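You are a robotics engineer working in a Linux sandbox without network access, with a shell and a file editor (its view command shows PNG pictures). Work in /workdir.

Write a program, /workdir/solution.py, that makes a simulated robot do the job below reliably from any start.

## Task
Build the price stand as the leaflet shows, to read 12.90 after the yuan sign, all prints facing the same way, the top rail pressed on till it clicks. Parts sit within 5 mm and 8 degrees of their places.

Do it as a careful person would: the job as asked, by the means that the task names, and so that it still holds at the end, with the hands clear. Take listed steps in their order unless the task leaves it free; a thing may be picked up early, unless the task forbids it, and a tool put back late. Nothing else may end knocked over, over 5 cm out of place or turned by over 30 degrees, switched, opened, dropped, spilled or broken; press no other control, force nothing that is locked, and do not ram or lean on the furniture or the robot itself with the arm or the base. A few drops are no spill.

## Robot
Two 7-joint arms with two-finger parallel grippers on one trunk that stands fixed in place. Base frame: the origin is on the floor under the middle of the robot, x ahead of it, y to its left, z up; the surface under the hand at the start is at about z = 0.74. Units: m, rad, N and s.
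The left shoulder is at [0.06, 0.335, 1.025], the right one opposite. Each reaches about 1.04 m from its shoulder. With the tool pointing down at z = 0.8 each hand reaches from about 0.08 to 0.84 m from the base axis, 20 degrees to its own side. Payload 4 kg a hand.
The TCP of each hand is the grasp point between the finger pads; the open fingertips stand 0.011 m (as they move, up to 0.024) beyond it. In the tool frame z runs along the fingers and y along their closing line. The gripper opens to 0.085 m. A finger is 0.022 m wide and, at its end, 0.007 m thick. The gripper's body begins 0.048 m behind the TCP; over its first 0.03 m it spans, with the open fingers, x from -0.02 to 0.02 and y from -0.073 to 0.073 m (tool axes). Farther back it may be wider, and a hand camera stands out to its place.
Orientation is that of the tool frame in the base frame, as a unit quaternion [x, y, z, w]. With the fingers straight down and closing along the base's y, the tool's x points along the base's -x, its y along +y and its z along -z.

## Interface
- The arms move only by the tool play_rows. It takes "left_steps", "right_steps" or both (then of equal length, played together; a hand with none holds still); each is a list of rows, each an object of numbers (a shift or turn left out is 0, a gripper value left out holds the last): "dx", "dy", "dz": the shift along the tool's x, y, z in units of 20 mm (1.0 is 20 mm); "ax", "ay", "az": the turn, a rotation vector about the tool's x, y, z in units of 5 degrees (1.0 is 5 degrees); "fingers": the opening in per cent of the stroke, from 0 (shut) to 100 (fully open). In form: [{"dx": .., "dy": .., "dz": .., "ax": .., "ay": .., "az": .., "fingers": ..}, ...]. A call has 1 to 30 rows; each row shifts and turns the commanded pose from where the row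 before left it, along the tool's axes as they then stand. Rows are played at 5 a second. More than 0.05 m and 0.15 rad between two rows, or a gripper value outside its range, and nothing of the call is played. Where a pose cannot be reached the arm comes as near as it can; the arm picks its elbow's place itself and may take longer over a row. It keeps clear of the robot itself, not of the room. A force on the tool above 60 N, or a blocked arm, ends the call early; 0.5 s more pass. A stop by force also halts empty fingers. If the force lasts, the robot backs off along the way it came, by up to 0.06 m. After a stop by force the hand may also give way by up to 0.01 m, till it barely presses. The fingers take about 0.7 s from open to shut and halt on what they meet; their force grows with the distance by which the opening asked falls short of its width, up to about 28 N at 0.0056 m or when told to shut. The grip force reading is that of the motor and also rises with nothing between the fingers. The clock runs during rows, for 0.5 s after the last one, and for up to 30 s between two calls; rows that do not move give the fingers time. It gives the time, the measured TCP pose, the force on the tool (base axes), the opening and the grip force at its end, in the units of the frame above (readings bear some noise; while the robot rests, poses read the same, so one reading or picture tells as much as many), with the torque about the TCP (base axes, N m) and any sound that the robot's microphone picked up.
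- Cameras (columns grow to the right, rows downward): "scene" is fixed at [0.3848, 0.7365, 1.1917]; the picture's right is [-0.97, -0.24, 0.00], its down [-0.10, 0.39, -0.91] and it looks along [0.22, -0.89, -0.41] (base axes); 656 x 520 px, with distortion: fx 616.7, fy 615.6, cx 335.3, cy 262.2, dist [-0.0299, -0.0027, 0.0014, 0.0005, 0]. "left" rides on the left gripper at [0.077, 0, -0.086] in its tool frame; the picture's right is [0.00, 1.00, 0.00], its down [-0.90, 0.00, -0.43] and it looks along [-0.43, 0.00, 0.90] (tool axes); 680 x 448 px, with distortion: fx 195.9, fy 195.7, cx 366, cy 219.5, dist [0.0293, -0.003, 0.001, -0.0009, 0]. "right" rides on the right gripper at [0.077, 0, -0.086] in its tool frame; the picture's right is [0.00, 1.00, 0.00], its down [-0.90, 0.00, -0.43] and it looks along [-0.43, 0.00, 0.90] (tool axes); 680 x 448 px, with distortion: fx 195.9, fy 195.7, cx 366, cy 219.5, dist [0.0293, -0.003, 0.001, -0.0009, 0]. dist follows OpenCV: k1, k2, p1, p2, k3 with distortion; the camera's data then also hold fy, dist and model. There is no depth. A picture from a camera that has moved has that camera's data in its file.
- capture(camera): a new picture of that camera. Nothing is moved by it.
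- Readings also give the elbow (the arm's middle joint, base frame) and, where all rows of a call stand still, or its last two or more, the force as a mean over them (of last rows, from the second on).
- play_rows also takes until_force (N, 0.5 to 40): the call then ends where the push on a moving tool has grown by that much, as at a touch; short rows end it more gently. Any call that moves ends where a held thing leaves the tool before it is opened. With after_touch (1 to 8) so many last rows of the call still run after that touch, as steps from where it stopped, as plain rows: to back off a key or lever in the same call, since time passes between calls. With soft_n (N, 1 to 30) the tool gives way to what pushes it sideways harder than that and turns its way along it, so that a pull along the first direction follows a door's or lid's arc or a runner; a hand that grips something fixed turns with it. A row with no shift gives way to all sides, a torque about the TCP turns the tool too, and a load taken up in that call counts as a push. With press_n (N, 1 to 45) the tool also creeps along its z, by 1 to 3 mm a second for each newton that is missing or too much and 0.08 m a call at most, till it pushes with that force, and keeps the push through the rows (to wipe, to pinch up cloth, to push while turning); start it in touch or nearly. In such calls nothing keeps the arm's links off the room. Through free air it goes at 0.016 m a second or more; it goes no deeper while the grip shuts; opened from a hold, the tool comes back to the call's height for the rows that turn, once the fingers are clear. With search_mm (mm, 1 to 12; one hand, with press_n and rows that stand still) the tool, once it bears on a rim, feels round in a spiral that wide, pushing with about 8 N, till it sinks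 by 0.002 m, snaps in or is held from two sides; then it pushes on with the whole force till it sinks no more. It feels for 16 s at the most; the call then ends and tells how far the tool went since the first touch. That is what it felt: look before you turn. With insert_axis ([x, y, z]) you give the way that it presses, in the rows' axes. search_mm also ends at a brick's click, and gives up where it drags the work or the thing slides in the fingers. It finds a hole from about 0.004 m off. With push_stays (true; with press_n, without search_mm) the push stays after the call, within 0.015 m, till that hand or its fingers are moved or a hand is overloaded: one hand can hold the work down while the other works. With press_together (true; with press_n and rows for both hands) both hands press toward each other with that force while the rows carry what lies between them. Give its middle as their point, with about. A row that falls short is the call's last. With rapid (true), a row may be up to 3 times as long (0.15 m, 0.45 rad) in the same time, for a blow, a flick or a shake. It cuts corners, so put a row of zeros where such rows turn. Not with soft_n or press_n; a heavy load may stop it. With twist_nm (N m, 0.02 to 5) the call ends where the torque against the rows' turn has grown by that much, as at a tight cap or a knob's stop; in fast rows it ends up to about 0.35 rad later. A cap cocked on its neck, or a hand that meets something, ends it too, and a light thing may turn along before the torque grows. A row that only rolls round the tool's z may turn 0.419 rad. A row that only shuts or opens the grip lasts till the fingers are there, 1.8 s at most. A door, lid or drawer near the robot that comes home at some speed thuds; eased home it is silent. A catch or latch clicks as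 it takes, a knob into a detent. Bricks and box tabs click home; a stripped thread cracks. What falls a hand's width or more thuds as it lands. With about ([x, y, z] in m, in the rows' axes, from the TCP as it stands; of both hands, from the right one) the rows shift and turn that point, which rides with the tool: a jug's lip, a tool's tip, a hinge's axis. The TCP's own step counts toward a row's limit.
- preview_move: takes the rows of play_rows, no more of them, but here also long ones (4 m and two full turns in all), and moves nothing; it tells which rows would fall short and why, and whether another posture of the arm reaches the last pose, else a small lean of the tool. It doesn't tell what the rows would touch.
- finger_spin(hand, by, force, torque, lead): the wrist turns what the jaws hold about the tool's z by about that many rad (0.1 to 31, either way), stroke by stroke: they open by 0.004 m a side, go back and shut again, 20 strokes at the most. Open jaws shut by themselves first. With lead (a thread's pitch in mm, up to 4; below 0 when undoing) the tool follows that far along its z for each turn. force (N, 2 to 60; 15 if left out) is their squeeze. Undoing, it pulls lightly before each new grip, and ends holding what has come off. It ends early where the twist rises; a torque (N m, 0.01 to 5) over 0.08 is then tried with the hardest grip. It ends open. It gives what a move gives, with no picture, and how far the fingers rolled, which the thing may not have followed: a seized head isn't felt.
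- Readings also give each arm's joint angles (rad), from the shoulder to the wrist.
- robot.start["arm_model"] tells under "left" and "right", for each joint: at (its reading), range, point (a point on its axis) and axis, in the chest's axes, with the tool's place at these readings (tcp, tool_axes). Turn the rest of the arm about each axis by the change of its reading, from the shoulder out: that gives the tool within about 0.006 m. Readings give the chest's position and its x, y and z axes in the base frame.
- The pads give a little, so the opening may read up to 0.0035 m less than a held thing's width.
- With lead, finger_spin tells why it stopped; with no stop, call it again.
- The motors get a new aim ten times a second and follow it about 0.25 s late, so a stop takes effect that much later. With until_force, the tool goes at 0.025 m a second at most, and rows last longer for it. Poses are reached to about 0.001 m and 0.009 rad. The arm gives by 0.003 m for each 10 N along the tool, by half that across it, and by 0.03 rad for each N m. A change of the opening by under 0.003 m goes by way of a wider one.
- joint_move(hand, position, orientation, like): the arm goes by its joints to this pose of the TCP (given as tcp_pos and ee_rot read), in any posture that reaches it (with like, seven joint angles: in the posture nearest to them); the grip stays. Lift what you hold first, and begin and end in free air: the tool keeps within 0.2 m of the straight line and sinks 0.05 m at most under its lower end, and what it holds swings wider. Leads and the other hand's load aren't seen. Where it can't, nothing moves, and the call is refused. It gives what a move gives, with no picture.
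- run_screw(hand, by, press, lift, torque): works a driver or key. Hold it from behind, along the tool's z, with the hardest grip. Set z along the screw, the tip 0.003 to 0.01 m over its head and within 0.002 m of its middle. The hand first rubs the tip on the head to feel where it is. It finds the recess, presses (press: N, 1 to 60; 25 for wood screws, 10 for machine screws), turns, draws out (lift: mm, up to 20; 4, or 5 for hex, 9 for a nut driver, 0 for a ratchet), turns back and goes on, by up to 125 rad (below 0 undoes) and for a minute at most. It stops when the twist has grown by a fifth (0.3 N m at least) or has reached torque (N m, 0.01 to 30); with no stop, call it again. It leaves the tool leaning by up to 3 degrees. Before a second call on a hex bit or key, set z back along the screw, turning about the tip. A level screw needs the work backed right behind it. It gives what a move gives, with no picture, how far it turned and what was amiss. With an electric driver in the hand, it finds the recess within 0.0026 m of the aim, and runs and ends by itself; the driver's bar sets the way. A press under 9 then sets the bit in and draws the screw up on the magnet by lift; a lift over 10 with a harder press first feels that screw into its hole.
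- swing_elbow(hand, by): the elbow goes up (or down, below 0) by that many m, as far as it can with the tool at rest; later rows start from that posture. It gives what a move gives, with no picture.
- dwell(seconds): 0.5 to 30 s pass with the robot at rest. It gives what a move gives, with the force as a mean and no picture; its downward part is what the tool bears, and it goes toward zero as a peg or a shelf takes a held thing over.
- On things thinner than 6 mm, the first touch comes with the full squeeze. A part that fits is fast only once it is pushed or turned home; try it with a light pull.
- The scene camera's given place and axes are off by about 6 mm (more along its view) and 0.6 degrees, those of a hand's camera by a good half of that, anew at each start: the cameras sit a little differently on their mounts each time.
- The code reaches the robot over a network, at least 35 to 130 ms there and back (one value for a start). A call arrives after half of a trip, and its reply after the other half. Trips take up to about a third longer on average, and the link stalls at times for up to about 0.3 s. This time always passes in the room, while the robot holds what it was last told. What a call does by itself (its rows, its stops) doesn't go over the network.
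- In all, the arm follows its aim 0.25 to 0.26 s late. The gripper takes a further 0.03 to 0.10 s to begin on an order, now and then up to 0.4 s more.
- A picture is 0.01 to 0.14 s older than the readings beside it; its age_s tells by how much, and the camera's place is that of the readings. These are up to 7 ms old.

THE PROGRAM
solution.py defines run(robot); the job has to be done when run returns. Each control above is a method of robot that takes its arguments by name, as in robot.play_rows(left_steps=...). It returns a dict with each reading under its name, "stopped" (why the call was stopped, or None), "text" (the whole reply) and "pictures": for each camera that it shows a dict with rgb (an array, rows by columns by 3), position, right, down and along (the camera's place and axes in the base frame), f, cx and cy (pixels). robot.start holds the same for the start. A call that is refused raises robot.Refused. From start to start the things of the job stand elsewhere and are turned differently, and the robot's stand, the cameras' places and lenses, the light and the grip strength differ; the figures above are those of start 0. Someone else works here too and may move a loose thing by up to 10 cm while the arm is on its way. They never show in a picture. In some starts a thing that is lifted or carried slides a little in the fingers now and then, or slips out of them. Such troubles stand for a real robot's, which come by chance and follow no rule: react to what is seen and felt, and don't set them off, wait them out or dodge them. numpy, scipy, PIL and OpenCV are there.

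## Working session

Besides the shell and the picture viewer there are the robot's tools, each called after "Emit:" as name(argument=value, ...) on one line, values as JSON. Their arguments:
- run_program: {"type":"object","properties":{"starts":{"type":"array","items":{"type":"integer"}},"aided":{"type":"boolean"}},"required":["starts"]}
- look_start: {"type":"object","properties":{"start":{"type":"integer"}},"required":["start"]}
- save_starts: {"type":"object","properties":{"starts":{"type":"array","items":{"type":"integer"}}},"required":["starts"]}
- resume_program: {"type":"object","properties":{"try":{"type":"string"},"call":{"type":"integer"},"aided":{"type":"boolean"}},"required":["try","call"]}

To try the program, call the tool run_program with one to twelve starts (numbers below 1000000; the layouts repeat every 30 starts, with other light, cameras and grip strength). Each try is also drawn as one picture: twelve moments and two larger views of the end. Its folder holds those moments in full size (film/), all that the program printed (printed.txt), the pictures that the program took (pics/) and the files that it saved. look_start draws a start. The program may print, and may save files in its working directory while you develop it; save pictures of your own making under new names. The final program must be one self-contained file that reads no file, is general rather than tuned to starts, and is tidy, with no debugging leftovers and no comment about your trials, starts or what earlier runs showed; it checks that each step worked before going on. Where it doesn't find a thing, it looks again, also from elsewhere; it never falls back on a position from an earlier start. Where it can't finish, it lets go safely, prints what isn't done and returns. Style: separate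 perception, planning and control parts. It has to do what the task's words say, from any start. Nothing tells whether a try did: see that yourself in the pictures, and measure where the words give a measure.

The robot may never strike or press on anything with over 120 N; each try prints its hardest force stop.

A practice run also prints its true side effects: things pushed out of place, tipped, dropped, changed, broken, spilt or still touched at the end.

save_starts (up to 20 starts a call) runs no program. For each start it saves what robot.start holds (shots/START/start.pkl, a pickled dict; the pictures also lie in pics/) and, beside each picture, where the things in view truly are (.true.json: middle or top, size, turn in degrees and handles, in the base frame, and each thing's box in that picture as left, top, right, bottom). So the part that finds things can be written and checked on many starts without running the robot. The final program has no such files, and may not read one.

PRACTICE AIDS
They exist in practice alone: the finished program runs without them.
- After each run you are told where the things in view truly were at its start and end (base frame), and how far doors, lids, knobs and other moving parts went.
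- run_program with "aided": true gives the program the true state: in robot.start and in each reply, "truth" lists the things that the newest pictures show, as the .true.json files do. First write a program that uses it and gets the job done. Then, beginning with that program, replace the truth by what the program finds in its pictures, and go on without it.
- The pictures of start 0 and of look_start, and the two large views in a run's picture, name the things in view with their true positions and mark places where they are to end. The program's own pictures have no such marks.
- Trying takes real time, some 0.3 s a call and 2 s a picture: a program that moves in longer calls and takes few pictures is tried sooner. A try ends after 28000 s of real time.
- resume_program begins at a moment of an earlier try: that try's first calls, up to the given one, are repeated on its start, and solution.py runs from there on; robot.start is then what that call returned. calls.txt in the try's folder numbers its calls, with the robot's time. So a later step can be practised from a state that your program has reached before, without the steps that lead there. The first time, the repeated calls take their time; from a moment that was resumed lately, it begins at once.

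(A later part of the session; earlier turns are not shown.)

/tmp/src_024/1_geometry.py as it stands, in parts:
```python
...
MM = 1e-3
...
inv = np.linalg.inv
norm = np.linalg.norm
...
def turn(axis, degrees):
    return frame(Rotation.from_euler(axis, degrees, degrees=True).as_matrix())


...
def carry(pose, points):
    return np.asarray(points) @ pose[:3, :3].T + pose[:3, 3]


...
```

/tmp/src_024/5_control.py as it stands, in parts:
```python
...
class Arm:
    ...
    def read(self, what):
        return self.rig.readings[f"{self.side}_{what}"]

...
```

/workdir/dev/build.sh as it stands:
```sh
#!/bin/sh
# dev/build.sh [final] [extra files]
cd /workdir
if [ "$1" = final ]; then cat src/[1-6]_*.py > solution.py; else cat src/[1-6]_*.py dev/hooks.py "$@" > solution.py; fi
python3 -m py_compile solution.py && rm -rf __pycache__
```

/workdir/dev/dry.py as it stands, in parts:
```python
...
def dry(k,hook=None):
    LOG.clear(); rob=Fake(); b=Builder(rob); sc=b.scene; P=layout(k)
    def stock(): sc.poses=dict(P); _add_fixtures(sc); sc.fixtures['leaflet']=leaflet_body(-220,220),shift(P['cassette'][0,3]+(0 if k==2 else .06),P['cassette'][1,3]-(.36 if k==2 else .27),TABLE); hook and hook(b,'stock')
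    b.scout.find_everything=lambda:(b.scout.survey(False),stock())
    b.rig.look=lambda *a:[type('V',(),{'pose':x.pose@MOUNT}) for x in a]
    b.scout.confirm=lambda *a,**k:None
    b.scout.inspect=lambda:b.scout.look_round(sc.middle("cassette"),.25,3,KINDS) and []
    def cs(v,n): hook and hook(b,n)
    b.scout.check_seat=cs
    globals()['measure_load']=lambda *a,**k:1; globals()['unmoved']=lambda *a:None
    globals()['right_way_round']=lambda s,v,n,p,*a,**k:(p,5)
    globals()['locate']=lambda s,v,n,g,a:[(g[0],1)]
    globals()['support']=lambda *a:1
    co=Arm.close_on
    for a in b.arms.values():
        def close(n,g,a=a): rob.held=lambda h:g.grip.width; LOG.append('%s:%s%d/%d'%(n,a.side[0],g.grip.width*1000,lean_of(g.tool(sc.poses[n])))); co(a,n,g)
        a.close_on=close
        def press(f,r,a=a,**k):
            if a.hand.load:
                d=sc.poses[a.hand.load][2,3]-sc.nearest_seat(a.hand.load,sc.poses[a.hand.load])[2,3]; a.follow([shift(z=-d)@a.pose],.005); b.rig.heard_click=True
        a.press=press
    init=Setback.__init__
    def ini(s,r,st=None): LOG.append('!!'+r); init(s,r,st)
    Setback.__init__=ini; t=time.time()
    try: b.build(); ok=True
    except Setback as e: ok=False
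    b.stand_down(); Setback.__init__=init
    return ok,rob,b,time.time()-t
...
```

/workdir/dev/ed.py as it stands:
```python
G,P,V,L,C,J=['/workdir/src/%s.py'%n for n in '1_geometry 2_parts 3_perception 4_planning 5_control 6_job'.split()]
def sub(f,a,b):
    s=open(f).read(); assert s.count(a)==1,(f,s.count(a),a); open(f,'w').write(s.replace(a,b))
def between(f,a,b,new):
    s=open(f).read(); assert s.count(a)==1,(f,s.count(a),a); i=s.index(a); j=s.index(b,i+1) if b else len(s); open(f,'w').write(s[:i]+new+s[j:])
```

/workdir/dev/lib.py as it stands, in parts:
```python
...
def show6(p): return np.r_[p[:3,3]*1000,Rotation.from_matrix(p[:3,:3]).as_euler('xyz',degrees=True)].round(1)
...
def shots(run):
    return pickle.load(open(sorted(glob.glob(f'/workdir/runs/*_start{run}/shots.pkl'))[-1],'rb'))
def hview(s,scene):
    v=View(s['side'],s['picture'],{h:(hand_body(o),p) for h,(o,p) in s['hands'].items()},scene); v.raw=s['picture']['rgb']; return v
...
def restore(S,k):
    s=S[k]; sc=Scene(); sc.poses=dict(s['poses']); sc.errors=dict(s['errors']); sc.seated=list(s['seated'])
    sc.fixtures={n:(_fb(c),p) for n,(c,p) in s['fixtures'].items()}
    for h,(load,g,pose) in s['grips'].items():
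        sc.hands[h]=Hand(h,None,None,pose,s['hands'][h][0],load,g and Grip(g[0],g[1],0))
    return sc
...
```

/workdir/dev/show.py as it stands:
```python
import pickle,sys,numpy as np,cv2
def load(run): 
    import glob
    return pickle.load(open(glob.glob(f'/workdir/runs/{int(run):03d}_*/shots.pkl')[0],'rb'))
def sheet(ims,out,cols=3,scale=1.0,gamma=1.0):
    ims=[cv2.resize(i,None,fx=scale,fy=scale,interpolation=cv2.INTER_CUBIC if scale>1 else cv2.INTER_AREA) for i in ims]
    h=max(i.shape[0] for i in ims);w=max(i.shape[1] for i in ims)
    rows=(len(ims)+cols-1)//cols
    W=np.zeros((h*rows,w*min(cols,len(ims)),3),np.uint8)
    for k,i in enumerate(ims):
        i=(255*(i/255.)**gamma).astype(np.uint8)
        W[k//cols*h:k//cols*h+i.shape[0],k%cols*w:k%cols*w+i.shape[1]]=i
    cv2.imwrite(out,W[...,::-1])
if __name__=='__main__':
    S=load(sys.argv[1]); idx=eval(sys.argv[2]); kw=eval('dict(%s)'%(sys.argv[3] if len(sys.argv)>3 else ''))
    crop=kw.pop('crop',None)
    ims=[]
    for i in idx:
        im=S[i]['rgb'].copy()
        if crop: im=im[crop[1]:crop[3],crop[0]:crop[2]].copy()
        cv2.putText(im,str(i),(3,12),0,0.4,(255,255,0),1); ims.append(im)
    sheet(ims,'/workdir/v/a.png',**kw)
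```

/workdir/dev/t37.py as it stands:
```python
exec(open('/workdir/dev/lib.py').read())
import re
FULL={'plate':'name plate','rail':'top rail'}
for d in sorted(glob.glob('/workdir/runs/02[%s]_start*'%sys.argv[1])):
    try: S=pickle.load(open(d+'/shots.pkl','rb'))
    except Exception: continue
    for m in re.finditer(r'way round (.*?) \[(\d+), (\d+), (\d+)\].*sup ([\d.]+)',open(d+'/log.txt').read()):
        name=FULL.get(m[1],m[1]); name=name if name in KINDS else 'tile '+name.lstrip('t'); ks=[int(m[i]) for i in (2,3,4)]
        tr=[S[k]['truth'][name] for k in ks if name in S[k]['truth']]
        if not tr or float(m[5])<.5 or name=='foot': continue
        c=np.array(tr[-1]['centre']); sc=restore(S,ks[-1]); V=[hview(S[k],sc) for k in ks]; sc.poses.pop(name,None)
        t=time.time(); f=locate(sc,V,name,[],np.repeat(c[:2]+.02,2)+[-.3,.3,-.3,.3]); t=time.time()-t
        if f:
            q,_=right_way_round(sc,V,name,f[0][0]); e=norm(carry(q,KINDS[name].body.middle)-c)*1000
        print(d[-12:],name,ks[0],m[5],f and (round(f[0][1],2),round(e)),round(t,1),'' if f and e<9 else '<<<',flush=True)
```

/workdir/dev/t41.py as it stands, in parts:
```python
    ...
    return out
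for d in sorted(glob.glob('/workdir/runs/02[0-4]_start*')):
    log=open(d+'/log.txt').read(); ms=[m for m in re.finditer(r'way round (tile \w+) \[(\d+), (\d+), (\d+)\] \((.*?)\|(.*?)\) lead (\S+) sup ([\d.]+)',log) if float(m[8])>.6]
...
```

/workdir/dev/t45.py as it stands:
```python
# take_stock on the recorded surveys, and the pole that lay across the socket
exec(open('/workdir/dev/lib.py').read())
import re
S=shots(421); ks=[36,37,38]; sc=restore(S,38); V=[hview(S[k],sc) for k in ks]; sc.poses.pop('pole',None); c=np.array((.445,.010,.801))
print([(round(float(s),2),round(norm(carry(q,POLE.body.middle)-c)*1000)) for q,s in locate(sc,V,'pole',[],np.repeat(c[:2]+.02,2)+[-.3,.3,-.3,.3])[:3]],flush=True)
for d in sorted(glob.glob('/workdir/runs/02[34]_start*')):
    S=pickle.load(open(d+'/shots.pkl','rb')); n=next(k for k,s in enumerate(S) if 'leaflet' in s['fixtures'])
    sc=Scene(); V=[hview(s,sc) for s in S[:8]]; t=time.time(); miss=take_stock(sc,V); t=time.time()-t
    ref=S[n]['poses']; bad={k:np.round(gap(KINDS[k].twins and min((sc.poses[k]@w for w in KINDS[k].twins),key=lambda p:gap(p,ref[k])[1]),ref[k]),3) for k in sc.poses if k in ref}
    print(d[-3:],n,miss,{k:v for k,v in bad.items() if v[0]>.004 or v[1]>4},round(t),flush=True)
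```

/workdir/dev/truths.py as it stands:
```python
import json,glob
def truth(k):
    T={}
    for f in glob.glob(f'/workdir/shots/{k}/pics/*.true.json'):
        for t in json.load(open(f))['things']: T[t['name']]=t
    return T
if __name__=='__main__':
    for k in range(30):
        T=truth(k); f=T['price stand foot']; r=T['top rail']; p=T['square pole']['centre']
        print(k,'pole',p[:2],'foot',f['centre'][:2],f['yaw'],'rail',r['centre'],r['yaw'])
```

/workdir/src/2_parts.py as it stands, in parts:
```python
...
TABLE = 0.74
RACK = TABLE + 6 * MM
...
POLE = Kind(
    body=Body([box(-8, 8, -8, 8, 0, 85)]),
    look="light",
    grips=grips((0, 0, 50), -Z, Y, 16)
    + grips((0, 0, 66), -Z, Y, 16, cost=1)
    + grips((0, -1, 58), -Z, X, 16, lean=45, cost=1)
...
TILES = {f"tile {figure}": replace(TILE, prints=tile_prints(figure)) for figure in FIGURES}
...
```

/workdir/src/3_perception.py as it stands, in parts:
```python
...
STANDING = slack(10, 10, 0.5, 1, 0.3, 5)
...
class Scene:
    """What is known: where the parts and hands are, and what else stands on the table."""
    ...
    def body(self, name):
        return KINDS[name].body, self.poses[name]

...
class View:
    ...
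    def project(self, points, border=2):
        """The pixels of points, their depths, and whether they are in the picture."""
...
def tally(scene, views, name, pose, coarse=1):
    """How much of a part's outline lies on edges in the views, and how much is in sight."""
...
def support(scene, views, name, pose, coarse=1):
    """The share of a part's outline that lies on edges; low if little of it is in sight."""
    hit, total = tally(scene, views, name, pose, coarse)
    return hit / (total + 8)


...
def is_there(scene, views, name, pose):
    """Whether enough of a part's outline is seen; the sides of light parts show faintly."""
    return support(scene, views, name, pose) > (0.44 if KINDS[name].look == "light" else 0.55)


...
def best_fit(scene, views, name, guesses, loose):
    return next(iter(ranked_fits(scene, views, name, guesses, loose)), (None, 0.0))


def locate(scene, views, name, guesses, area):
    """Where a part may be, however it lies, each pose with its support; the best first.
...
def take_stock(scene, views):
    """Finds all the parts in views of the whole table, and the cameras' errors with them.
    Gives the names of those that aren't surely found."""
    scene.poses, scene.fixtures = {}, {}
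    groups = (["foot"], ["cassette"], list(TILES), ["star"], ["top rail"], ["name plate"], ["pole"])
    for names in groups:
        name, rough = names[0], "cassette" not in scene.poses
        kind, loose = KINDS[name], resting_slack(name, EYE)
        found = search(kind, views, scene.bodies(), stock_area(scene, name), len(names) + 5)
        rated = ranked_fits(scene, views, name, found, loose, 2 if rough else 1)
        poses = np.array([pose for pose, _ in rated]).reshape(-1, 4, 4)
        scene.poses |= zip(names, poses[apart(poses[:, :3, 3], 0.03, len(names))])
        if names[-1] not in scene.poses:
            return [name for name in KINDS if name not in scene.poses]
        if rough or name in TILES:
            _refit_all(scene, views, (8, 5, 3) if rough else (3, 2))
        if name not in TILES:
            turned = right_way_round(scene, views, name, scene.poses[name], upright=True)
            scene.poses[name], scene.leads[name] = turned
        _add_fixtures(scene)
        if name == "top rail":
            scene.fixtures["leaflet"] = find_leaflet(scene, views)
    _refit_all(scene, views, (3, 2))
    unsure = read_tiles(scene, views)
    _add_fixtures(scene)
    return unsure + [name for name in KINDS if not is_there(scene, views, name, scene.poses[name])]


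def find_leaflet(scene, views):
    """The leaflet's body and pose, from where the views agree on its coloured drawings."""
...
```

```bash
cd /workdir && cat /tmp/a.txt; grep -n -i "floors" /tmp/src_024/*.py; sed -n '/^def search/,/^def apart/p' /tmp/src_024/3_perception.py; sed -n '/^def climb/,/^def fit/p' src/3_perception.py
```

```text
[(0.42, 23), (0.38, 229), (0.18, 64)]
393 10 ['tile 1', 'tile 1'] {'tile 1': array([  0.008, 154.189])} 27
398 10 ['tile 1', 'tile 1'] {'tile 1': array([ 0.004, 15.988])} 28
/tmp/src_024/2_parts.py:162:    floors: tuple = (RACK,)  # on which it may stand at first
/tmp/src_024/2_parts.py:196:    floors=(TABLE,),
/tmp/src_024/2_parts.py:238:    floors=(RACK + MM,),
/tmp/src_024/2_parts.py:251:    floors=(TABLE, RACK),
/tmp/src_024/3_perception.py:10:FLOORS = (TABLE, RACK, TABLE + 18 * MM)  # on which a part may come to lie
/tmp/src_024/3_perception.py:261:        states = seed_states(field, solid, area, FLOORS if fallen else kind.floors, rng)
/tmp/src_024/3_perception.py:281:def seed_states(field, solid, area, floors, rng, tries=60000, count=2000):
/tmp/src_024/3_perception.py:284:    spots = np.c_[rng.uniform(area[::2], area[1::2], (tries, 2)), rng.choice(floors, tries)]
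/tmp/src_024/3_perception.py:640:    if len(KINDS[name].floors) > 1:
/tmp/src_024/3_perception.py:642:    return shift(*pose[:2, 3], KINDS[name].floors[0]) @ turn("z", heading(pose[:3, 0]))
def search(kind, views, bodies, area, count, fallen=False):
    """The likeliest rough poses of a part within an area (x0, x1, y0, y1): some number of
    them, and the best for each way in which it may rest."""
    rng = np.random.default_rng(0)
    field = ColourField(kind.look, views, bodies)
    leniency = 2 if fallen and kind.look == "light" else 6
    found = []
    for number, rest in enumerate(kind.rests if fallen else [EYE]):
        laid, solid, air = probes(kind, rest, rng)
        points = np.r_[solid, air]

        def rate(states):
            turns = Rotation.from_euler("xyz", states[:, 3:]).as_matrix()
            values = field(points @ turns.transpose(0, 2, 1) + states[:, None, :3])
            inside, outside = np.hsplit(values, [len(solid)])
            tilt = norm(states[:, 3:5], axis=1)
            return (inside**2).mean(1) - (outside**leniency).mean(1) - 0.3 * tilt

        states = seed_states(field, solid, area, FLOORS if fallen else kind.floors, rng)
        size = norm(solid[:, :2], axis=1).max()
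        steps = slack(10, 10, 3 * fallen, 8 * fallen, 8 * fallen, 0.55 / max(size, 0.02))
        states, scores = climb(rate, states, steps, size, 3 * count + 12, rng)
        for state, score in zip(states[scores > 0.1], scores[scores > 0.1]):
            pose = frame(Rotation.from_euler("xyz", state[3:]).as_matrix(), state[:3])
            found.append((score, number, pose @ laid))
    found.sort(key=lambda entry: -entry[0])
    poses = np.array([pose for _, _, pose in found]).reshape(-1, 4, 4)
    firsts = np.unique([number for _, number, _ in found], return_index=True)[1]
    return list(poses[sorted({*firsts, *apart(footprints(kind.body, poses), 0.015, count)})])


def footprints(body, poses):
    """For poses of a body, numbers that are alike where it fills about the same room."""
    axes = poses[:, :3, :3] * (body.high - body.low) / 2
    extents = axes @ axes.transpose(0, 2, 1) / body.radius / 2
    return np.c_[(poses @ shift(*body.middle))[:, :3, 3], extents.reshape(-1, 9)]


def seed_states(field, solid, area, floors, rng, tries=60000, count=2000):
    """Random places and headings that put some point of the part on its colour."""
    anchors = solid[rng.integers(len(solid), size=tries)]
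    spots = np.c_[rng.uniform(area[::2], area[1::2], (tries, 2)), rng.choice(floors, tries)]
    values = field((spots + anchors * Z).reshape(-1, 100, 3)).ravel() ** 4 + 1e-9
    picks = rng.choice(tries, count, p=values / values.sum())
    angles = np.c_[np.zeros((count, 2)), rng.uniform(-np.pi, np.pi, count)]
    places = spots[picks] - Rotation.from_rotvec(angles).apply(anchors[picks] * (X + Y))
    return np.c_[places, angles]


def climb(rate, states, steps, size, count, rng, brood=24):
    """Improves the best few states that lie apart by ever smaller random steps."""
    states = states[np.argsort(-rate(states))]
    turns = size / 3 * np.c_[np.cos(2 * states[:, 5]), np.sin(2 * states[:, 5])]
    states = states[apart(np.c_[states[:, :2], turns], 0.015, count)]
    for scale in np.geomspace(1, 0.12, 12):
        moves = rng.normal(size=(len(states), brood, 6)) * steps * scale
        moves[:, 0] = 0
        trials = states[:, None] + moves
        trials[..., 2] = np.maximum(trials[..., 2], TABLE)
        scores = rate(trials.reshape(-1, 6)).reshape(len(states), brood)
        states = trials[np.arange(len(states)), scores.argmax(1)]
    return states, scores.max(1)


def apart(points, distance, count):
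def climb(rate, states, steps, size, count, rng, brood=24):
    """Improves the best few states that lie apart by ever smaller random steps."""
    states = states[np.argsort(-rate(states))]
    turns = size / 3 * np.c_[np.cos(2 * states[:, 5]), np.sin(2 * states[:, 5])]
    states = states[apart(np.c_[states[:, :2], turns], 0.015, count)]
    for scale in np.geomspace(1, 0.12, 12):
        moves = rng.normal(size=(len(states), brood, 6)) * steps * scale
        moves[:, 0] = 0
        trials = states[:, None] + moves
        trials[..., 2] = np.maximum(trials[..., 2], TABLE)
        scores = rate(trials.reshape(-1, 6)).reshape(len(states), brood)
        states = trials[np.arange(len(states)), scores.argmax(1)]
    return states, scores.max(1)


def apart(points, distance, count):
    """The numbers of the first points that keep a distance from each other."""
    free, kept = np.ones(len(points), bool), []
    while free.any() and len(kept) < count:
        kept.append(free.argmax())
        free &= norm(points - points[kept[-1]], axis=1) > distance
    return kept


def outline(view, kind, pose, others):
    """Visible edge points of a part, their directions, their outward normals, and whether
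    the part is sure to have more of its look there than what lies beside it."""
    body, eye, axes = kind.body, view.pose[:3, 3], pose[:3, :3].T
    points, along = carry(pose, body.points), body.along @ axes
    one, two = body.one @ axes, body.two @ axes
    shown = [dot(face, points - eye) < 0 for face in (one, two)]
    top = [seen & (face[:, 2] > 0.7) for seen, face in zip(shown, (one, two))]
    bright = (top[0] != top[1]) & (kind.look == "light")
    outward = np.where(np.where(bright, top[0], shown[0])[:, None], two, one)
    out = unit(np.cross(along, points - eye))
    out *= np.sign(dot(out, outward))[:, None]
    points = points + kind.bevel * (out - one - two) * (shown[0] != shown[1])[:, None]
    keep = np.flatnonzero(((shown[0] != shown[1]) | bright) & view.project(points)[2])
    if len(keep):
        sight = points[keep] - eye
        step = out[keep] * norm(sight, axis=1, keepdims=True) / view.focal[0]
        planes, beside = body.planes_at(pose), sight + kind.bevel * out[keep]
        hits = [first_hit(planes, eye, beside + k * step) for k in (0.5, 2.5)]
        clear = np.isinf(hits).all(0) | bright[keep]
        for planes, look in in_the_way(others + view.hands, eye, sight):
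            limit = np.inf if look in ALIKE.get(kind.look, (kind.look,)) else 1.0
            clear &= first_hit(planes, eye, sight - 1.5 * step) >= 1.0
            clear &= first_hit(planes, eye, sight + 2.5 * step) >= limit
        keep = keep[clear]
    return points[keep], along[keep], out[keep], bright[keep] | (kind.look != "light")


def in_the_way(bodies, eye, sight):
    """The planes and the look of those bodies near which some line of sight passes."""
    middles = np.array([pose[:3, :3] @ body.middle + pose[:3, 3] for body, pose, _ in bodies]) - eye
    misses = dot(middles, middles) - np.maximum(middles @ unit(sight).T, 0).max(1) ** 2
    near = [entry for entry, miss in zip(bodies, misses) if miss < (entry[0].radius + 5 * MM) ** 2]
    return [(body.planes_at(pose), look) for body, pose, look in near]


def match_edges(view, kind, pose, others, reach):
    """Looks for the outline's edges within reach pixels. Gives the points, their normals in
    pixels per metre, the offsets in pixels (nan where there is no edge) and their weights."""
    points, along, out, sure = outline(view, kind, pose, others)
    pixels, _, inside = view.project(points, border=reach + 4)
    if not inside.any():
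        return np.empty((0, 3)), np.empty((0, 3)), np.empty(0), np.empty(0)
    points, along, out, sure, pixels = (a[inside] for a in (points, along, out, sure, pixels))
    tangent, across = ((view.project(points + 3e-4 * a)[0] - pixels) / 3e-4 for a in (along, out))
    weights = np.minimum(norm(tangent, axis=1) * 2.5 * MM / 3, 1)
    tangent = unit(tangent)
    normal = tangent[:, ::-1] * [1, -1]
    normal *= np.sign(dot(normal, across))[:, None]
    steps = np.arange(-reach - 2.5, reach + 2.6, 0.5)
    line = pixels[:, None] + steps[:, None] * normal[:, None]
    rgb = sum(sample(view.rgb, line + k * tangent[:, None]) for k in (-0.7, 0, 0.7)) / 3
    values = strength(rgb, kind.look)
    drops, places = values[:, 3:-7] - values[:, 7:-3], steps[5:-5]
    rated = np.where(sure[:, None], drops, abs(drops)) * np.exp(-0.35 * (places / reach) ** 2)
    drop = drops[np.arange(len(drops)), rated.argmax(1)]
    peak = offsets = places[rated.argmax(1)]
    slopes = np.maximum(-np.diff(level(rgb, kind.look)) * np.sign(drop)[:, None], 0) + 1e-6
    for _ in range(3):
        window = slopes * np.exp(-0.5 * ((steps[1:] - 0.25 - offsets[:, None]) / 1.2) ** 2)
        offsets = window @ (steps[1:] - 0.25) / window.sum(1)
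    least = 0.2 if kind.look in HUES else 0.08
    good = (np.where(sure, drop, abs(drop)) > least) & (abs(offsets - peak) < 1.3)
    return points, out * dot(normal, across)[:, None], np.where(good, offsets, np.nan), weights


def leverage(pose, points, normals):
    """How the offsets change as a pose shifts and turns in its own axes."""
    local = normals @ pose[:3, :3]
    return np.c_[local, np.cross(carry(inv(pose), points), local)]


def fit(scene, views, guesses, reaches, calibrate=False):
```

```bash
cd /workdir && export OMP_NUM_THREADS=1; pkill -f t45; sed -i 's/for s in S\[:8\]/for s in S[:n]/' dev/t45.py; cat > dev/t46.py <<'E'
# fallen pole: recall over several seeds, for variants of the search
exec(open('/workdir/dev/lib.py').read())
import os
if not os.path.exists('/tmp/pole_cases.pkl'):
    cases=[]
    for d in sorted(glob.glob('/workdir/runs/02[0-4]_start*')):
        try: S=pickle.load(open(d+'/shots.pkl','rb'))
        except Exception: continue
        k=0
        while k<len(S)-2:
            ks=[k,k+1,k+2]
            tr=[S[j]['truth']['pole'] for j in ks if 'pole' in S[j]['truth']]
            if d.endswith('421') and k in(36,39): tr=[dict(centre=(.445,.010,.801),tilt=70)]
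            if k<10 or any('pole' in S[j]['poses'] for j in ks) or not tr or 'fixtures' not in S[k] or 'leaflet' not in S[k]['fixtures']: k+=1; continue
            c=np.array(tr[-1]['centre']); sc=restore(S,ks[-1]); V=[hview(S[j],sc) for j in ks]
            k+=3
            if sum(v.project(c[None],30)[2][0] and v.project(c[None])[0][0,1]<260 for v in V)<2: continue
            cases.append((d[-3:]+'/%d'%ks[0],[S[j] for j in ks],c))
    pickle.dump(cases,open('/tmp/pole_cases.pkl','wb'))
cases=pickle.load(open('/tmp/pole_cases.pkl','rb'))
for a in sys.argv[1:]: exec(open(a).read())
_rng=np.random.default_rng; tot=0; T=0; out=[]
for nm,S,c in cases:
    sc=restore(S,2); V=[hview(s,sc) for s in S]; ok=0
    for seed in range(3):
        np.random.default_rng=lambda s:_rng(seed)
        t=time.time(); f=locate(sc,V,'pole',[],np.repeat(c[:2]+.02,2)+[-.3,.3,-.3,.3]); T+=time.time()-t
        ok+=any(norm(carry(q,POLE.body.middle)-c)<.036 for q,_ in f[:2])
    tot+=ok
    if ok<3: out.append('%s:%d'%(nm,ok))
print(sys.argv[1:],tot,'/',3*len(cases),round(T/3/len(cases),1),*out)
E
cat > /tmp/old.py <<'E'
def footholds(kind, bodies, area, fallen, rng, count=60000):
    return np.c_[rng.uniform(area[::2], area[1::2], (count, 2)), rng.choice((TABLE, RACK, TABLE + 18 * MM), count)]
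E
timeout 500 python3 dev/t46.py & sleep 60; timeout 450 python3 dev/t46.py /tmp/old.py; wait
```

```text
[] 65 / 72 1.8 338/39:2 380/69:2 393/45:1 402/22:1 417/56:2
['/tmp/old.py'] 60 / 72 1.7 380/85:2 383/53:0 383/68:1 402/22:0 421/36:0
```

```bash
cd /workdir && export OMP_NUM_THREADS=1; timeout 570 python3 dev/t45.py > /tmp/a.txt 2>&1 & (timeout 200 python3 dev/dry.py 0 2 7; timeout 360 python3 dev/t37.py 3) > /tmp/b.txt 2>&1; wait; cat /tmp/a.txt; grep -v "^023.* $" /tmp/b.txt | cut -c1-400; grep -c "^023" /tmp/b.txt
```

```text
[(0.42, 23), (0.38, 229), (0.18, 64)]
393 10 [] {} 30
398 10 ['tile 1', 'tile 1'] {'tile 1': array([  0.004, 163.684])} 30
402 10 [] {'tile 1': array([0.002, 5.117])} 27
406 10 [] {} 30
411 10 [] {} 30
417 10 ['tile 1', 'tile 1'] {'tile 1': array([ 0.01 , 34.488])} 30
420 10 ['tile 1'] {'tile 1': array([ 0.005, 10.187])} 31
421 10 [] {} 29
422 10 ['tile 1', 'tile 1'] {'tile 1': array([  0.011, 141.02 ])} 29
423 10 [] {} 28
424 10 [] {} 27
425 10 ['tile 1', 'tile 1'] {'tile 1': array([ 0.008, 28.878])} 28
426 10 ['tile 1', 'tile 1'] {'tile 1': array([ 0.01 , 34.987])} 23
427 10 ['tile 1'] {'tile 1': array([  0.015, 101.672])} 24
428 10 ['tile 1', 'tile 1'] {'tile 1': array([ 0.004, 17.23 ])} 26
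429 10 [] {} 24
Traceback (most recent call last):
  File "/workdir/dev/dry.py", line 40, in <module>
    ok,rob,b,t=dry(k)
               ~~~^^^
  File "/workdir/dev/dry.py", line 34, in dry
    try: b.build(); ok=True
         ~~~~~~~^^
  File "/workdir/src/6_job.py", line 419, in build
    self.do_step(name)
    ~~~~~~~~~~~~^^^^^^
  File "/workdir/src/6_job.py", line 381, in do_step
    if self.place_foot() and (name == "foot" or self.fit_part(name)):
       ~~~~~~~~~~~~~~~^^
  File "/workdir/src/6_job.py", line 342, in place_foot
    if not self.scout.study("foot", drawn):
           ~~~~~~~~~~~~~~~~^^^^^^^^^^^^^^^
  File "/workdir/src/6_job.py", line 95, in study
    if seen and not is_one_sided(scene, views, name, pose):
                    ~~~~~~~~~~~~^^^^^^^^^^^^^^^^^^^^^^^^^^
  File "/workdir/src/3_perception.py", line 500, in is_one_sided
    _, normals, offsets, weights = match_edges(view, KINDS[name], pose, others, 2)
                                   ~~~~~~~~~~~^^^^^^^^^^^^^^^^^^^^^^^^^^^^^^^^^^^^
  File "/workdir/src/3_perception.py", line 386, in match_edges
    points, along, out, sure = outline(view, kind, pose, others)
                               ~~~~~~~^^^^^^^^^^^^^^^^^^^^^^^^^^
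  File "/workdir/src/3_perception.py", line 360, in outline
    keep = np.flatnonzero(((shown[0] != shown[1]) | bright) & view.project(points)[2])
                                                              ^^^^^^^^^^^^
AttributeError: type object 'V' has no attribute 'project'
023_start393 name plate 26 0.73 (np.float64(0.13), 192) 4.7 <<<
023_start393 star 225 0.56 (np.float64(0.18), 37) 5.1 <<<
023_start393 star 306 0.50 [] 2.5 <<<
023_start417 pole 81 0.53 (np.float64(0.15), 294) 2.1 <<<
023_start417 pole 87 0.73 (np.float64(0.36), 252) 3.6 <<<
023_start417 pole 109 0.81 (np.float64(0.38), 286) 1.9 <<<
36
```

```bash
cd /workdir; for d in runs/02[34]_start*; do echo -n "${d: -3}: "; grep -E "stock|survey" $d/log.txt | head -4 | cut -c1-110 | tr -s ' ' | tr '\n' '|'; echo; done; sed -n '/^def survey_poses/,/^def [a-z_]*(.*/p' src/4_planning.py
```

```text
393:  6.9 survey False| 44.5 stock [] (-0.6 1.3 1.0|0.0 -0.0 -0.0) (-1.3 1.6 -3.2|0.1 0.0 0.2) (0.5 -1.3 1.6|-0.0 -0.0 0.0) (3.0 1.| 860.8 survey False| 944.6 survey True|
398:  7.0 survey False| 43.5 stock ['tile 1'] (-0.1 -0.0 1.2|0.0 -0.0 0.0) (1.7 0.9 -0.3|0.2 -0.2 -0.0) (0.1 0.0 2.5|-0.0 -0.0 -0.0| 43.5 survey True| 98.8 stock [] (-0.3 0.1 1.2|-0.0 -0.0 -0.0) (1.3 0.6 -0.0|0.2 -0.2 -0.1) (0.3 -0.1 1.8|0.0 0.0 0.0) (-3.8 -|
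402:  6.8 survey False| 43.6 stock [] (-0.0 0.7 0.5|-0.0 0.0 0.0) (0.3 1.9 -2.2|0.0 0.2 0.0) (-0.0 -0.8 1.5|-0.0 -0.0 -0.0) (2.3 -0|
406:  7.3 survey False| 43.5 stock [] (-0.1 -0.2 -0.1|0.0 0.0 -0.0) (0.8 -2.0 3.9|0.1 0.0 0.1) (-0.1 0.2 2.6|-0.0 -0.0 0.0) (2.4 -1|
411:  6.8 survey False| 45.0 stock [] (0.2 1.2 0.3|-0.0 -0.0 -0.0) (-2.1 0.8 1.2|0.1 0.2 -0.5) (-0.2 -1.3 2.3|-0.0 -0.0 0.0) (0.5 -|
417:  7.2 survey False| 42.8 stock [] (0.2 0.3 1.2|-0.0 0.0 -0.0) (3.0 5.1 0.9|0.0 0.1 0.0) (-0.2 -0.3 1.2|-0.0 -0.0 0.0) (3.3 -1.0| 191.1 survey False| 260.0 survey True|
420:  16.3 survey False| 54.0 stock [] (0.1 -0.1 0.3|-0.0 -0.0 -0.0) (4.4 -3.5 -3.1|0.1 0.1 0.0) (-0.2 0.1 1.6|-0.0 -0.0 0.0) (-0.4 |
421:  6.3 survey False| 42.7 stock [] (0.2 0.7 0.1|-0.0 0.0 0.0) (3.3 1.9 -3.0|-0.1 0.1 0.3) (-0.3 -0.7 1.5|0.0 -0.0 -0.0) (2.7 -0.| 275.2 survey False| 360.3 survey True|
422:  6.7 survey False| 43.5 stock [] (-0.0 0.2 0.4|0.0 -0.0 -0.0) (-2.2 1.0 0.4|-0.1 -0.0 0.3) (0.1 -0.2 1.9|-0.0 -0.0 0.0) (3.2 -|
423:  16.7 survey False| 53.8 stock [] (0.6 0.8 0.9|-0.0 -0.0 -0.0) (0.8 0.7 -5.9|-0.1 0.3 -0.3) (-0.7 -0.9 2.0|-0.0 -0.0 0.0) (-1.6|
424:  6.8 survey False| 44.6 stock [] (0.5 -0.2 0.0|-0.0 -0.0 -0.0) (0.8 0.2 6.3|0.2 0.0 0.2) (-0.6 0.1 1.5|-0.0 -0.0 0.0) (2.6 1.1|
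425:  6.9 survey False| 43.4 stock [] (-0.4 0.2 0.5|-0.0 -0.0 0.0) (3.1 -2.1 0.5|0.4 -0.1 0.3) (0.3 -0.2 1.8|-0.0 -0.0 -0.0) (-4.6 |
426:  7.1 survey False| 43.3 stock [] (0.5 0.2 0.6|-0.0 0.0 0.0) (-1.7 0.1 0.4|-0.5 -0.0 0.0) (-0.4 -0.2 2.3|-0.0 -0.0 -0.0) (-2.5 |
427:  6.5 survey False| 43.1 stock ['tile 1', 'tile 1'] (0.0 0.8 1.5|0.0 -0.0 -0.0) (-3.8 -6.4 2.8|-0.0 0.2 -0.2) (-0.0 -0.8 1.7|-0| 43.1 survey True| 105.2 stock [] (-0.1 0.5 1.5|-0.0 -0.0 -0.0) (-3.5 -6.7 2.9|-0.1 0.1 -0.2) (0.1 -0.5 1.1|-0.0 -0.0 0.0) (1.7|
428:  6.2 survey False| 42.2 stock ['tile 1', 'tile 1'] (0.3 -0.2 0.4|-0.0 -0.0 0.1) (-1.9 2.3 4.3|0.1 -0.2 0.4) (-0.3 0.2 2.2|0.0 | 42.2 survey True| 107.7 stock [] (0.1 -0.2 0.3|-0.0 -0.0 0.0) (-2.6 2.4 4.5|0.1 -0.1 0.3) (-0.0 0.2 1.3|0.0 -0.0 -0.0) (-0.8 2|
429:  6.9 survey False| 43.2 stock [] (0.2 0.3 0.3|0.0 0.0 -0.0) (1.3 0.3 -2.1|-0.3 0.2 -0.1) (-0.4 -0.4 1.5|-0.0 -0.0 0.0) (4.1 -0|
def survey_poses(side, second_round):
    """Where a hand goes to see its half of the table from several sides."""
    first = [(0.50, 0.20, 0.95, 15, 30), (0.63, 0.17, 0.95, 15, 20), (0.60, 0.12, 0.95, 90, 0)]
    first += [(0.52, 0.20, 0.95, 180, -10), (0.47, 0.08, 0.95, 90, -25)]
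    second = [(0.40, 0.15, 0.97, 15, 25), (0.62, 0.28, 0.95, 60, 20), (0.40, 0.30, 0.97, 120, 0)]
    way = SIDE[side]
    stops = second if second_round else first
    return [pointing_down((x, y * way, z), yaw * way, pitch) for x, y, z, yaw, pitch in stops]


def viewpoints(scene, hand, target, distance, merit, but=(), zones=()):
```

```bash
cd /workdir && export OMP_NUM_THREADS=1; sed -i "s/globals()\['support'\]=lambda \*a:1/globals()['support']=lambda *a:1; globals()['is_one_sided']=lambda *a:False/" dev/dry.py; cat > dev/t47.py <<'E'
exec(open('/workdir/dev/lib.py').read())
for st in sys.argv[1:]:
    S=shots(st); sc=Scene(); V=[hview(s,sc) for s in S[:10]]; miss=take_stock(sc,V)
    k=next(k for k,s in enumerate(S) if 'foot' in s['seated']); ref=S[k]['poses']['tile 1']; p=sc.poses['tile 1']
    print(st,miss,show6(inv(ref)@p),'sup %.2f'%support(sc,V,'tile 1',p),'ref sup %.2f'%best_fit(sc,V,'tile 1',[ref],STANDING)[1],[round(tally(sc,[v],'tile 1',ref)[1]) for v in V])
    for a in range(0,180,20):
        q,s=best_fit(sc,V,'tile 1',[p@turn('z',a)],STANDING); print('    ',a,'%.2f'%s,show6(inv(ref)@q))
E
python3 dev/t47.py 425 422 > /tmp/a.txt & python3 dev/t47.py 426 417 > /tmp/b.txt; wait; cat /tmp/a.txt /tmp/b.txt
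```

```text
425 ['tile 1', 'tile 1'] [-1.2  8.3  0.4  0.1  0.2 28.9] sup 0.36 ref sup 0.79 [47, 18, 0, 0, 45, 23, 25, 21, 33, 0]
     0 0.39 [-1.   8.5  0.2  0.6  0.2 26.3]
     20 0.24 [-2.7  3.6  0.4  0.3  0.2 41.3]
     40 0.23 [-5.4  5.7  0.4  0.4  0.2 55. ]
     60 0.23 [-11.3  -8.1   0.4  -0.2   0.   78.3]
     80 0.13 [ -5.    3.5   0.5   0.3  -0.1 116. ]
     100 0.26 [  1.4   8.    0.2   0.   -0.2 143.5]
     120 0.77 [  0.    0.4  -0.2  -0.3  -0.1 179.5]
     140 0.77 [ -0.    0.5  -0.2  -0.3  -0.1 179.8]
     160 0.77 [  -0.     0.6   -0.2   -0.4   -0.2 -179.8]
422 ['tile 1', 'tile 1'] [  -2.3   11.     0.    -0.1   -0.1 -141. ] sup 0.32 ref sup 0.66 [35, 48, 0, 1, 47, 21, 27, 28, 5, 34]
     0 0.36 [  -1.3   10.4   -0.2   -0.5   -0.1 -147.2]
     20 0.18 [  -6.4    7.3    0.1   -0.3   -0.  -120.1]
     40 0.16 [  -7.9    6.6    0.     0.1    0.  -112. ]
     60 0.33 [  7.6  12.   -0.3  -0.    0.1 -69.3]
     80 0.33 [  3.3   9.2  -0.3   0.    0.1 -50.7]
     100 0.47 [ -0.3   2.   -0.6   0.8  -0.2 -10. ]
     120 0.65 [-0.1  0.1 -0.3  0.2  0.1 -1.1]
     140 0.65 [-0.   0.1 -0.2  0.2  0.1 -0.3]
     160 0.40 [-0.   5.1 -0.4  0.7  0.1 15.2]
426 ['tile 1', 'tile 1'] [-2.   9.5  0.5 -0.   0.2 35. ] sup 0.36 ref sup 0.79 [39, 45, 0, 0, 47, 20, 24, 26, 15, 0]
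     0 0.36 [-2.   9.6  0.3  0.1  0.2 34.8]
     20 0.24 [-6.4  5.9  0.5  0.6  0.2 57.5]
     40 0.24 [-7.2  4.8  0.5  0.2  0.2 61.1]
     60 0.14 [ 5.8  9.   0.4  0.4  0.1 90.4]
     80 0.25 [  3.2   9.3   0.1  -0.1  -0.  129.3]
     100 0.77 [  0.3   0.5  -0.3  -0.4   0.3 178.7]
     120 0.78 [  0.1   0.3  -0.2  -0.3  -0.  179.5]
     140 0.79 [ -0.    0.2  -0.2  -0.2  -0.1 179.8]
     160 0.40 [   0.1    5.    -0.2   -0.9   -0.2 -166. ]
417 ['tile 1', 'tile 1'] [-1.3 10.2  0.2  0.2  0.1 34.5] sup 0.33 ref sup 0.75 [41, 43, 0, 0, 51, 20, 25, 26, 10, 5]
     0 0.34 [-1.3 10.3  0.1  0.4  0.1 34.3]
     20 0.21 [-4.1  3.9  0.2  0.2  0.1 47.4]
     40 0.23 [-7.   5.6  0.2  0.5  0.1 60.3]
     60 0.17 [ 5.9  8.4  0.2  0.4 -0.1 91.5]
     80 0.28 [  5.6  11.7  -0.1  -0.1  -0.2 121.8]
     100 0.31 [  1.7   8.2  -0.2  -0.5  -0.2 144.8]
     120 0.75 [  0.1   0.5  -0.2  -0.3  -0.1 179.4]
     140 0.75 [  0.1   0.4  -0.2  -0.2  -0.2 179.7]
     160 0.38 [   0.6    6.4   -0.3   -0.8   -0.1 -163.5]
```

```bash
cd /workdir && export OMP_NUM_THREADS=1; cat > /tmp/e.py <<'E'
exec(open('/workdir/dev/ed.py').read())
sub(V,'''            scene.fixtures["leaflet"] = find_leaflet(scene, views)
    _refit_all''','''            scene.fixtures["leaflet"] = find_leaflet(scene, views)
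    for name in [name for name in TILES if not is_there(scene, views, name, scene.poses[name])]:
        headings = [scene.poses[name] @ turn("z", angle) for angle in range(0, 180, 20)]
        scene.poses[name], _ = best_fit(scene, views, name, headings, STANDING)
    _refit_all''')
E
python3 /tmp/e.py; sed -i "s/ref=S\[n\]\['poses'\]/ref=next(s for s in S if 'foot' in s['seated'] or s['clock']>S[n]['clock']+75)['poses']; ref={k:v for k,v in ref.items() if k not in('foot','top rail')}/" dev/t45.py; timeout 570 python3 dev/t45.py > /tmp/a.txt 2>&1 & timeout 300 python3 dev/dry.py 0 2 7 > /tmp/b.txt 2>&1; wait; cat /tmp/a.txt; cut -c1-300 /tmp/b.txt
```

```text
[(0.42, 23), (0.38, 229), (0.18, 64)]
393 10 [] {} 32
398 10 [] {} 35
402 10 [] {} 30
406 10 [] {} 28
411 10 [] {} 26
417 10 [] {} 32
420 10 [] {} 27
421 10 [] {} 26
422 10 [] {} 31
423 10 [] {} 30
424 10 [] {} 35
425 10 [] {} 39
426 10 [] {} 34
427 10 [] {} 36
428 10 [] {} 35
429 10 [] {} 31
0 True clock 337 cpu 27 elbow-wall 0.29 foot:r28/15 cassette:l3/0 top rail:l20/0
2 True clock 355 cpu 24 elbow-wall 0.13 top rail:l20/0 foot:l28/0 cassette:l50/15 tile 1:r5/20 top rail:l20/0
7 True clock 315 cpu 21 elbow-wall 0.22 foot:r28/0 cassette:l50/15 tile 1:r5/20 top rail:l20/0
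```

```bash
cd /workdir && sh dev/build.sh && python3 -c "import ast;ast.parse(open('solution.py').read())" && rm -rf /tmp/src_025 && cp -r src /tmp/src_025
```

```text
(no output)
```

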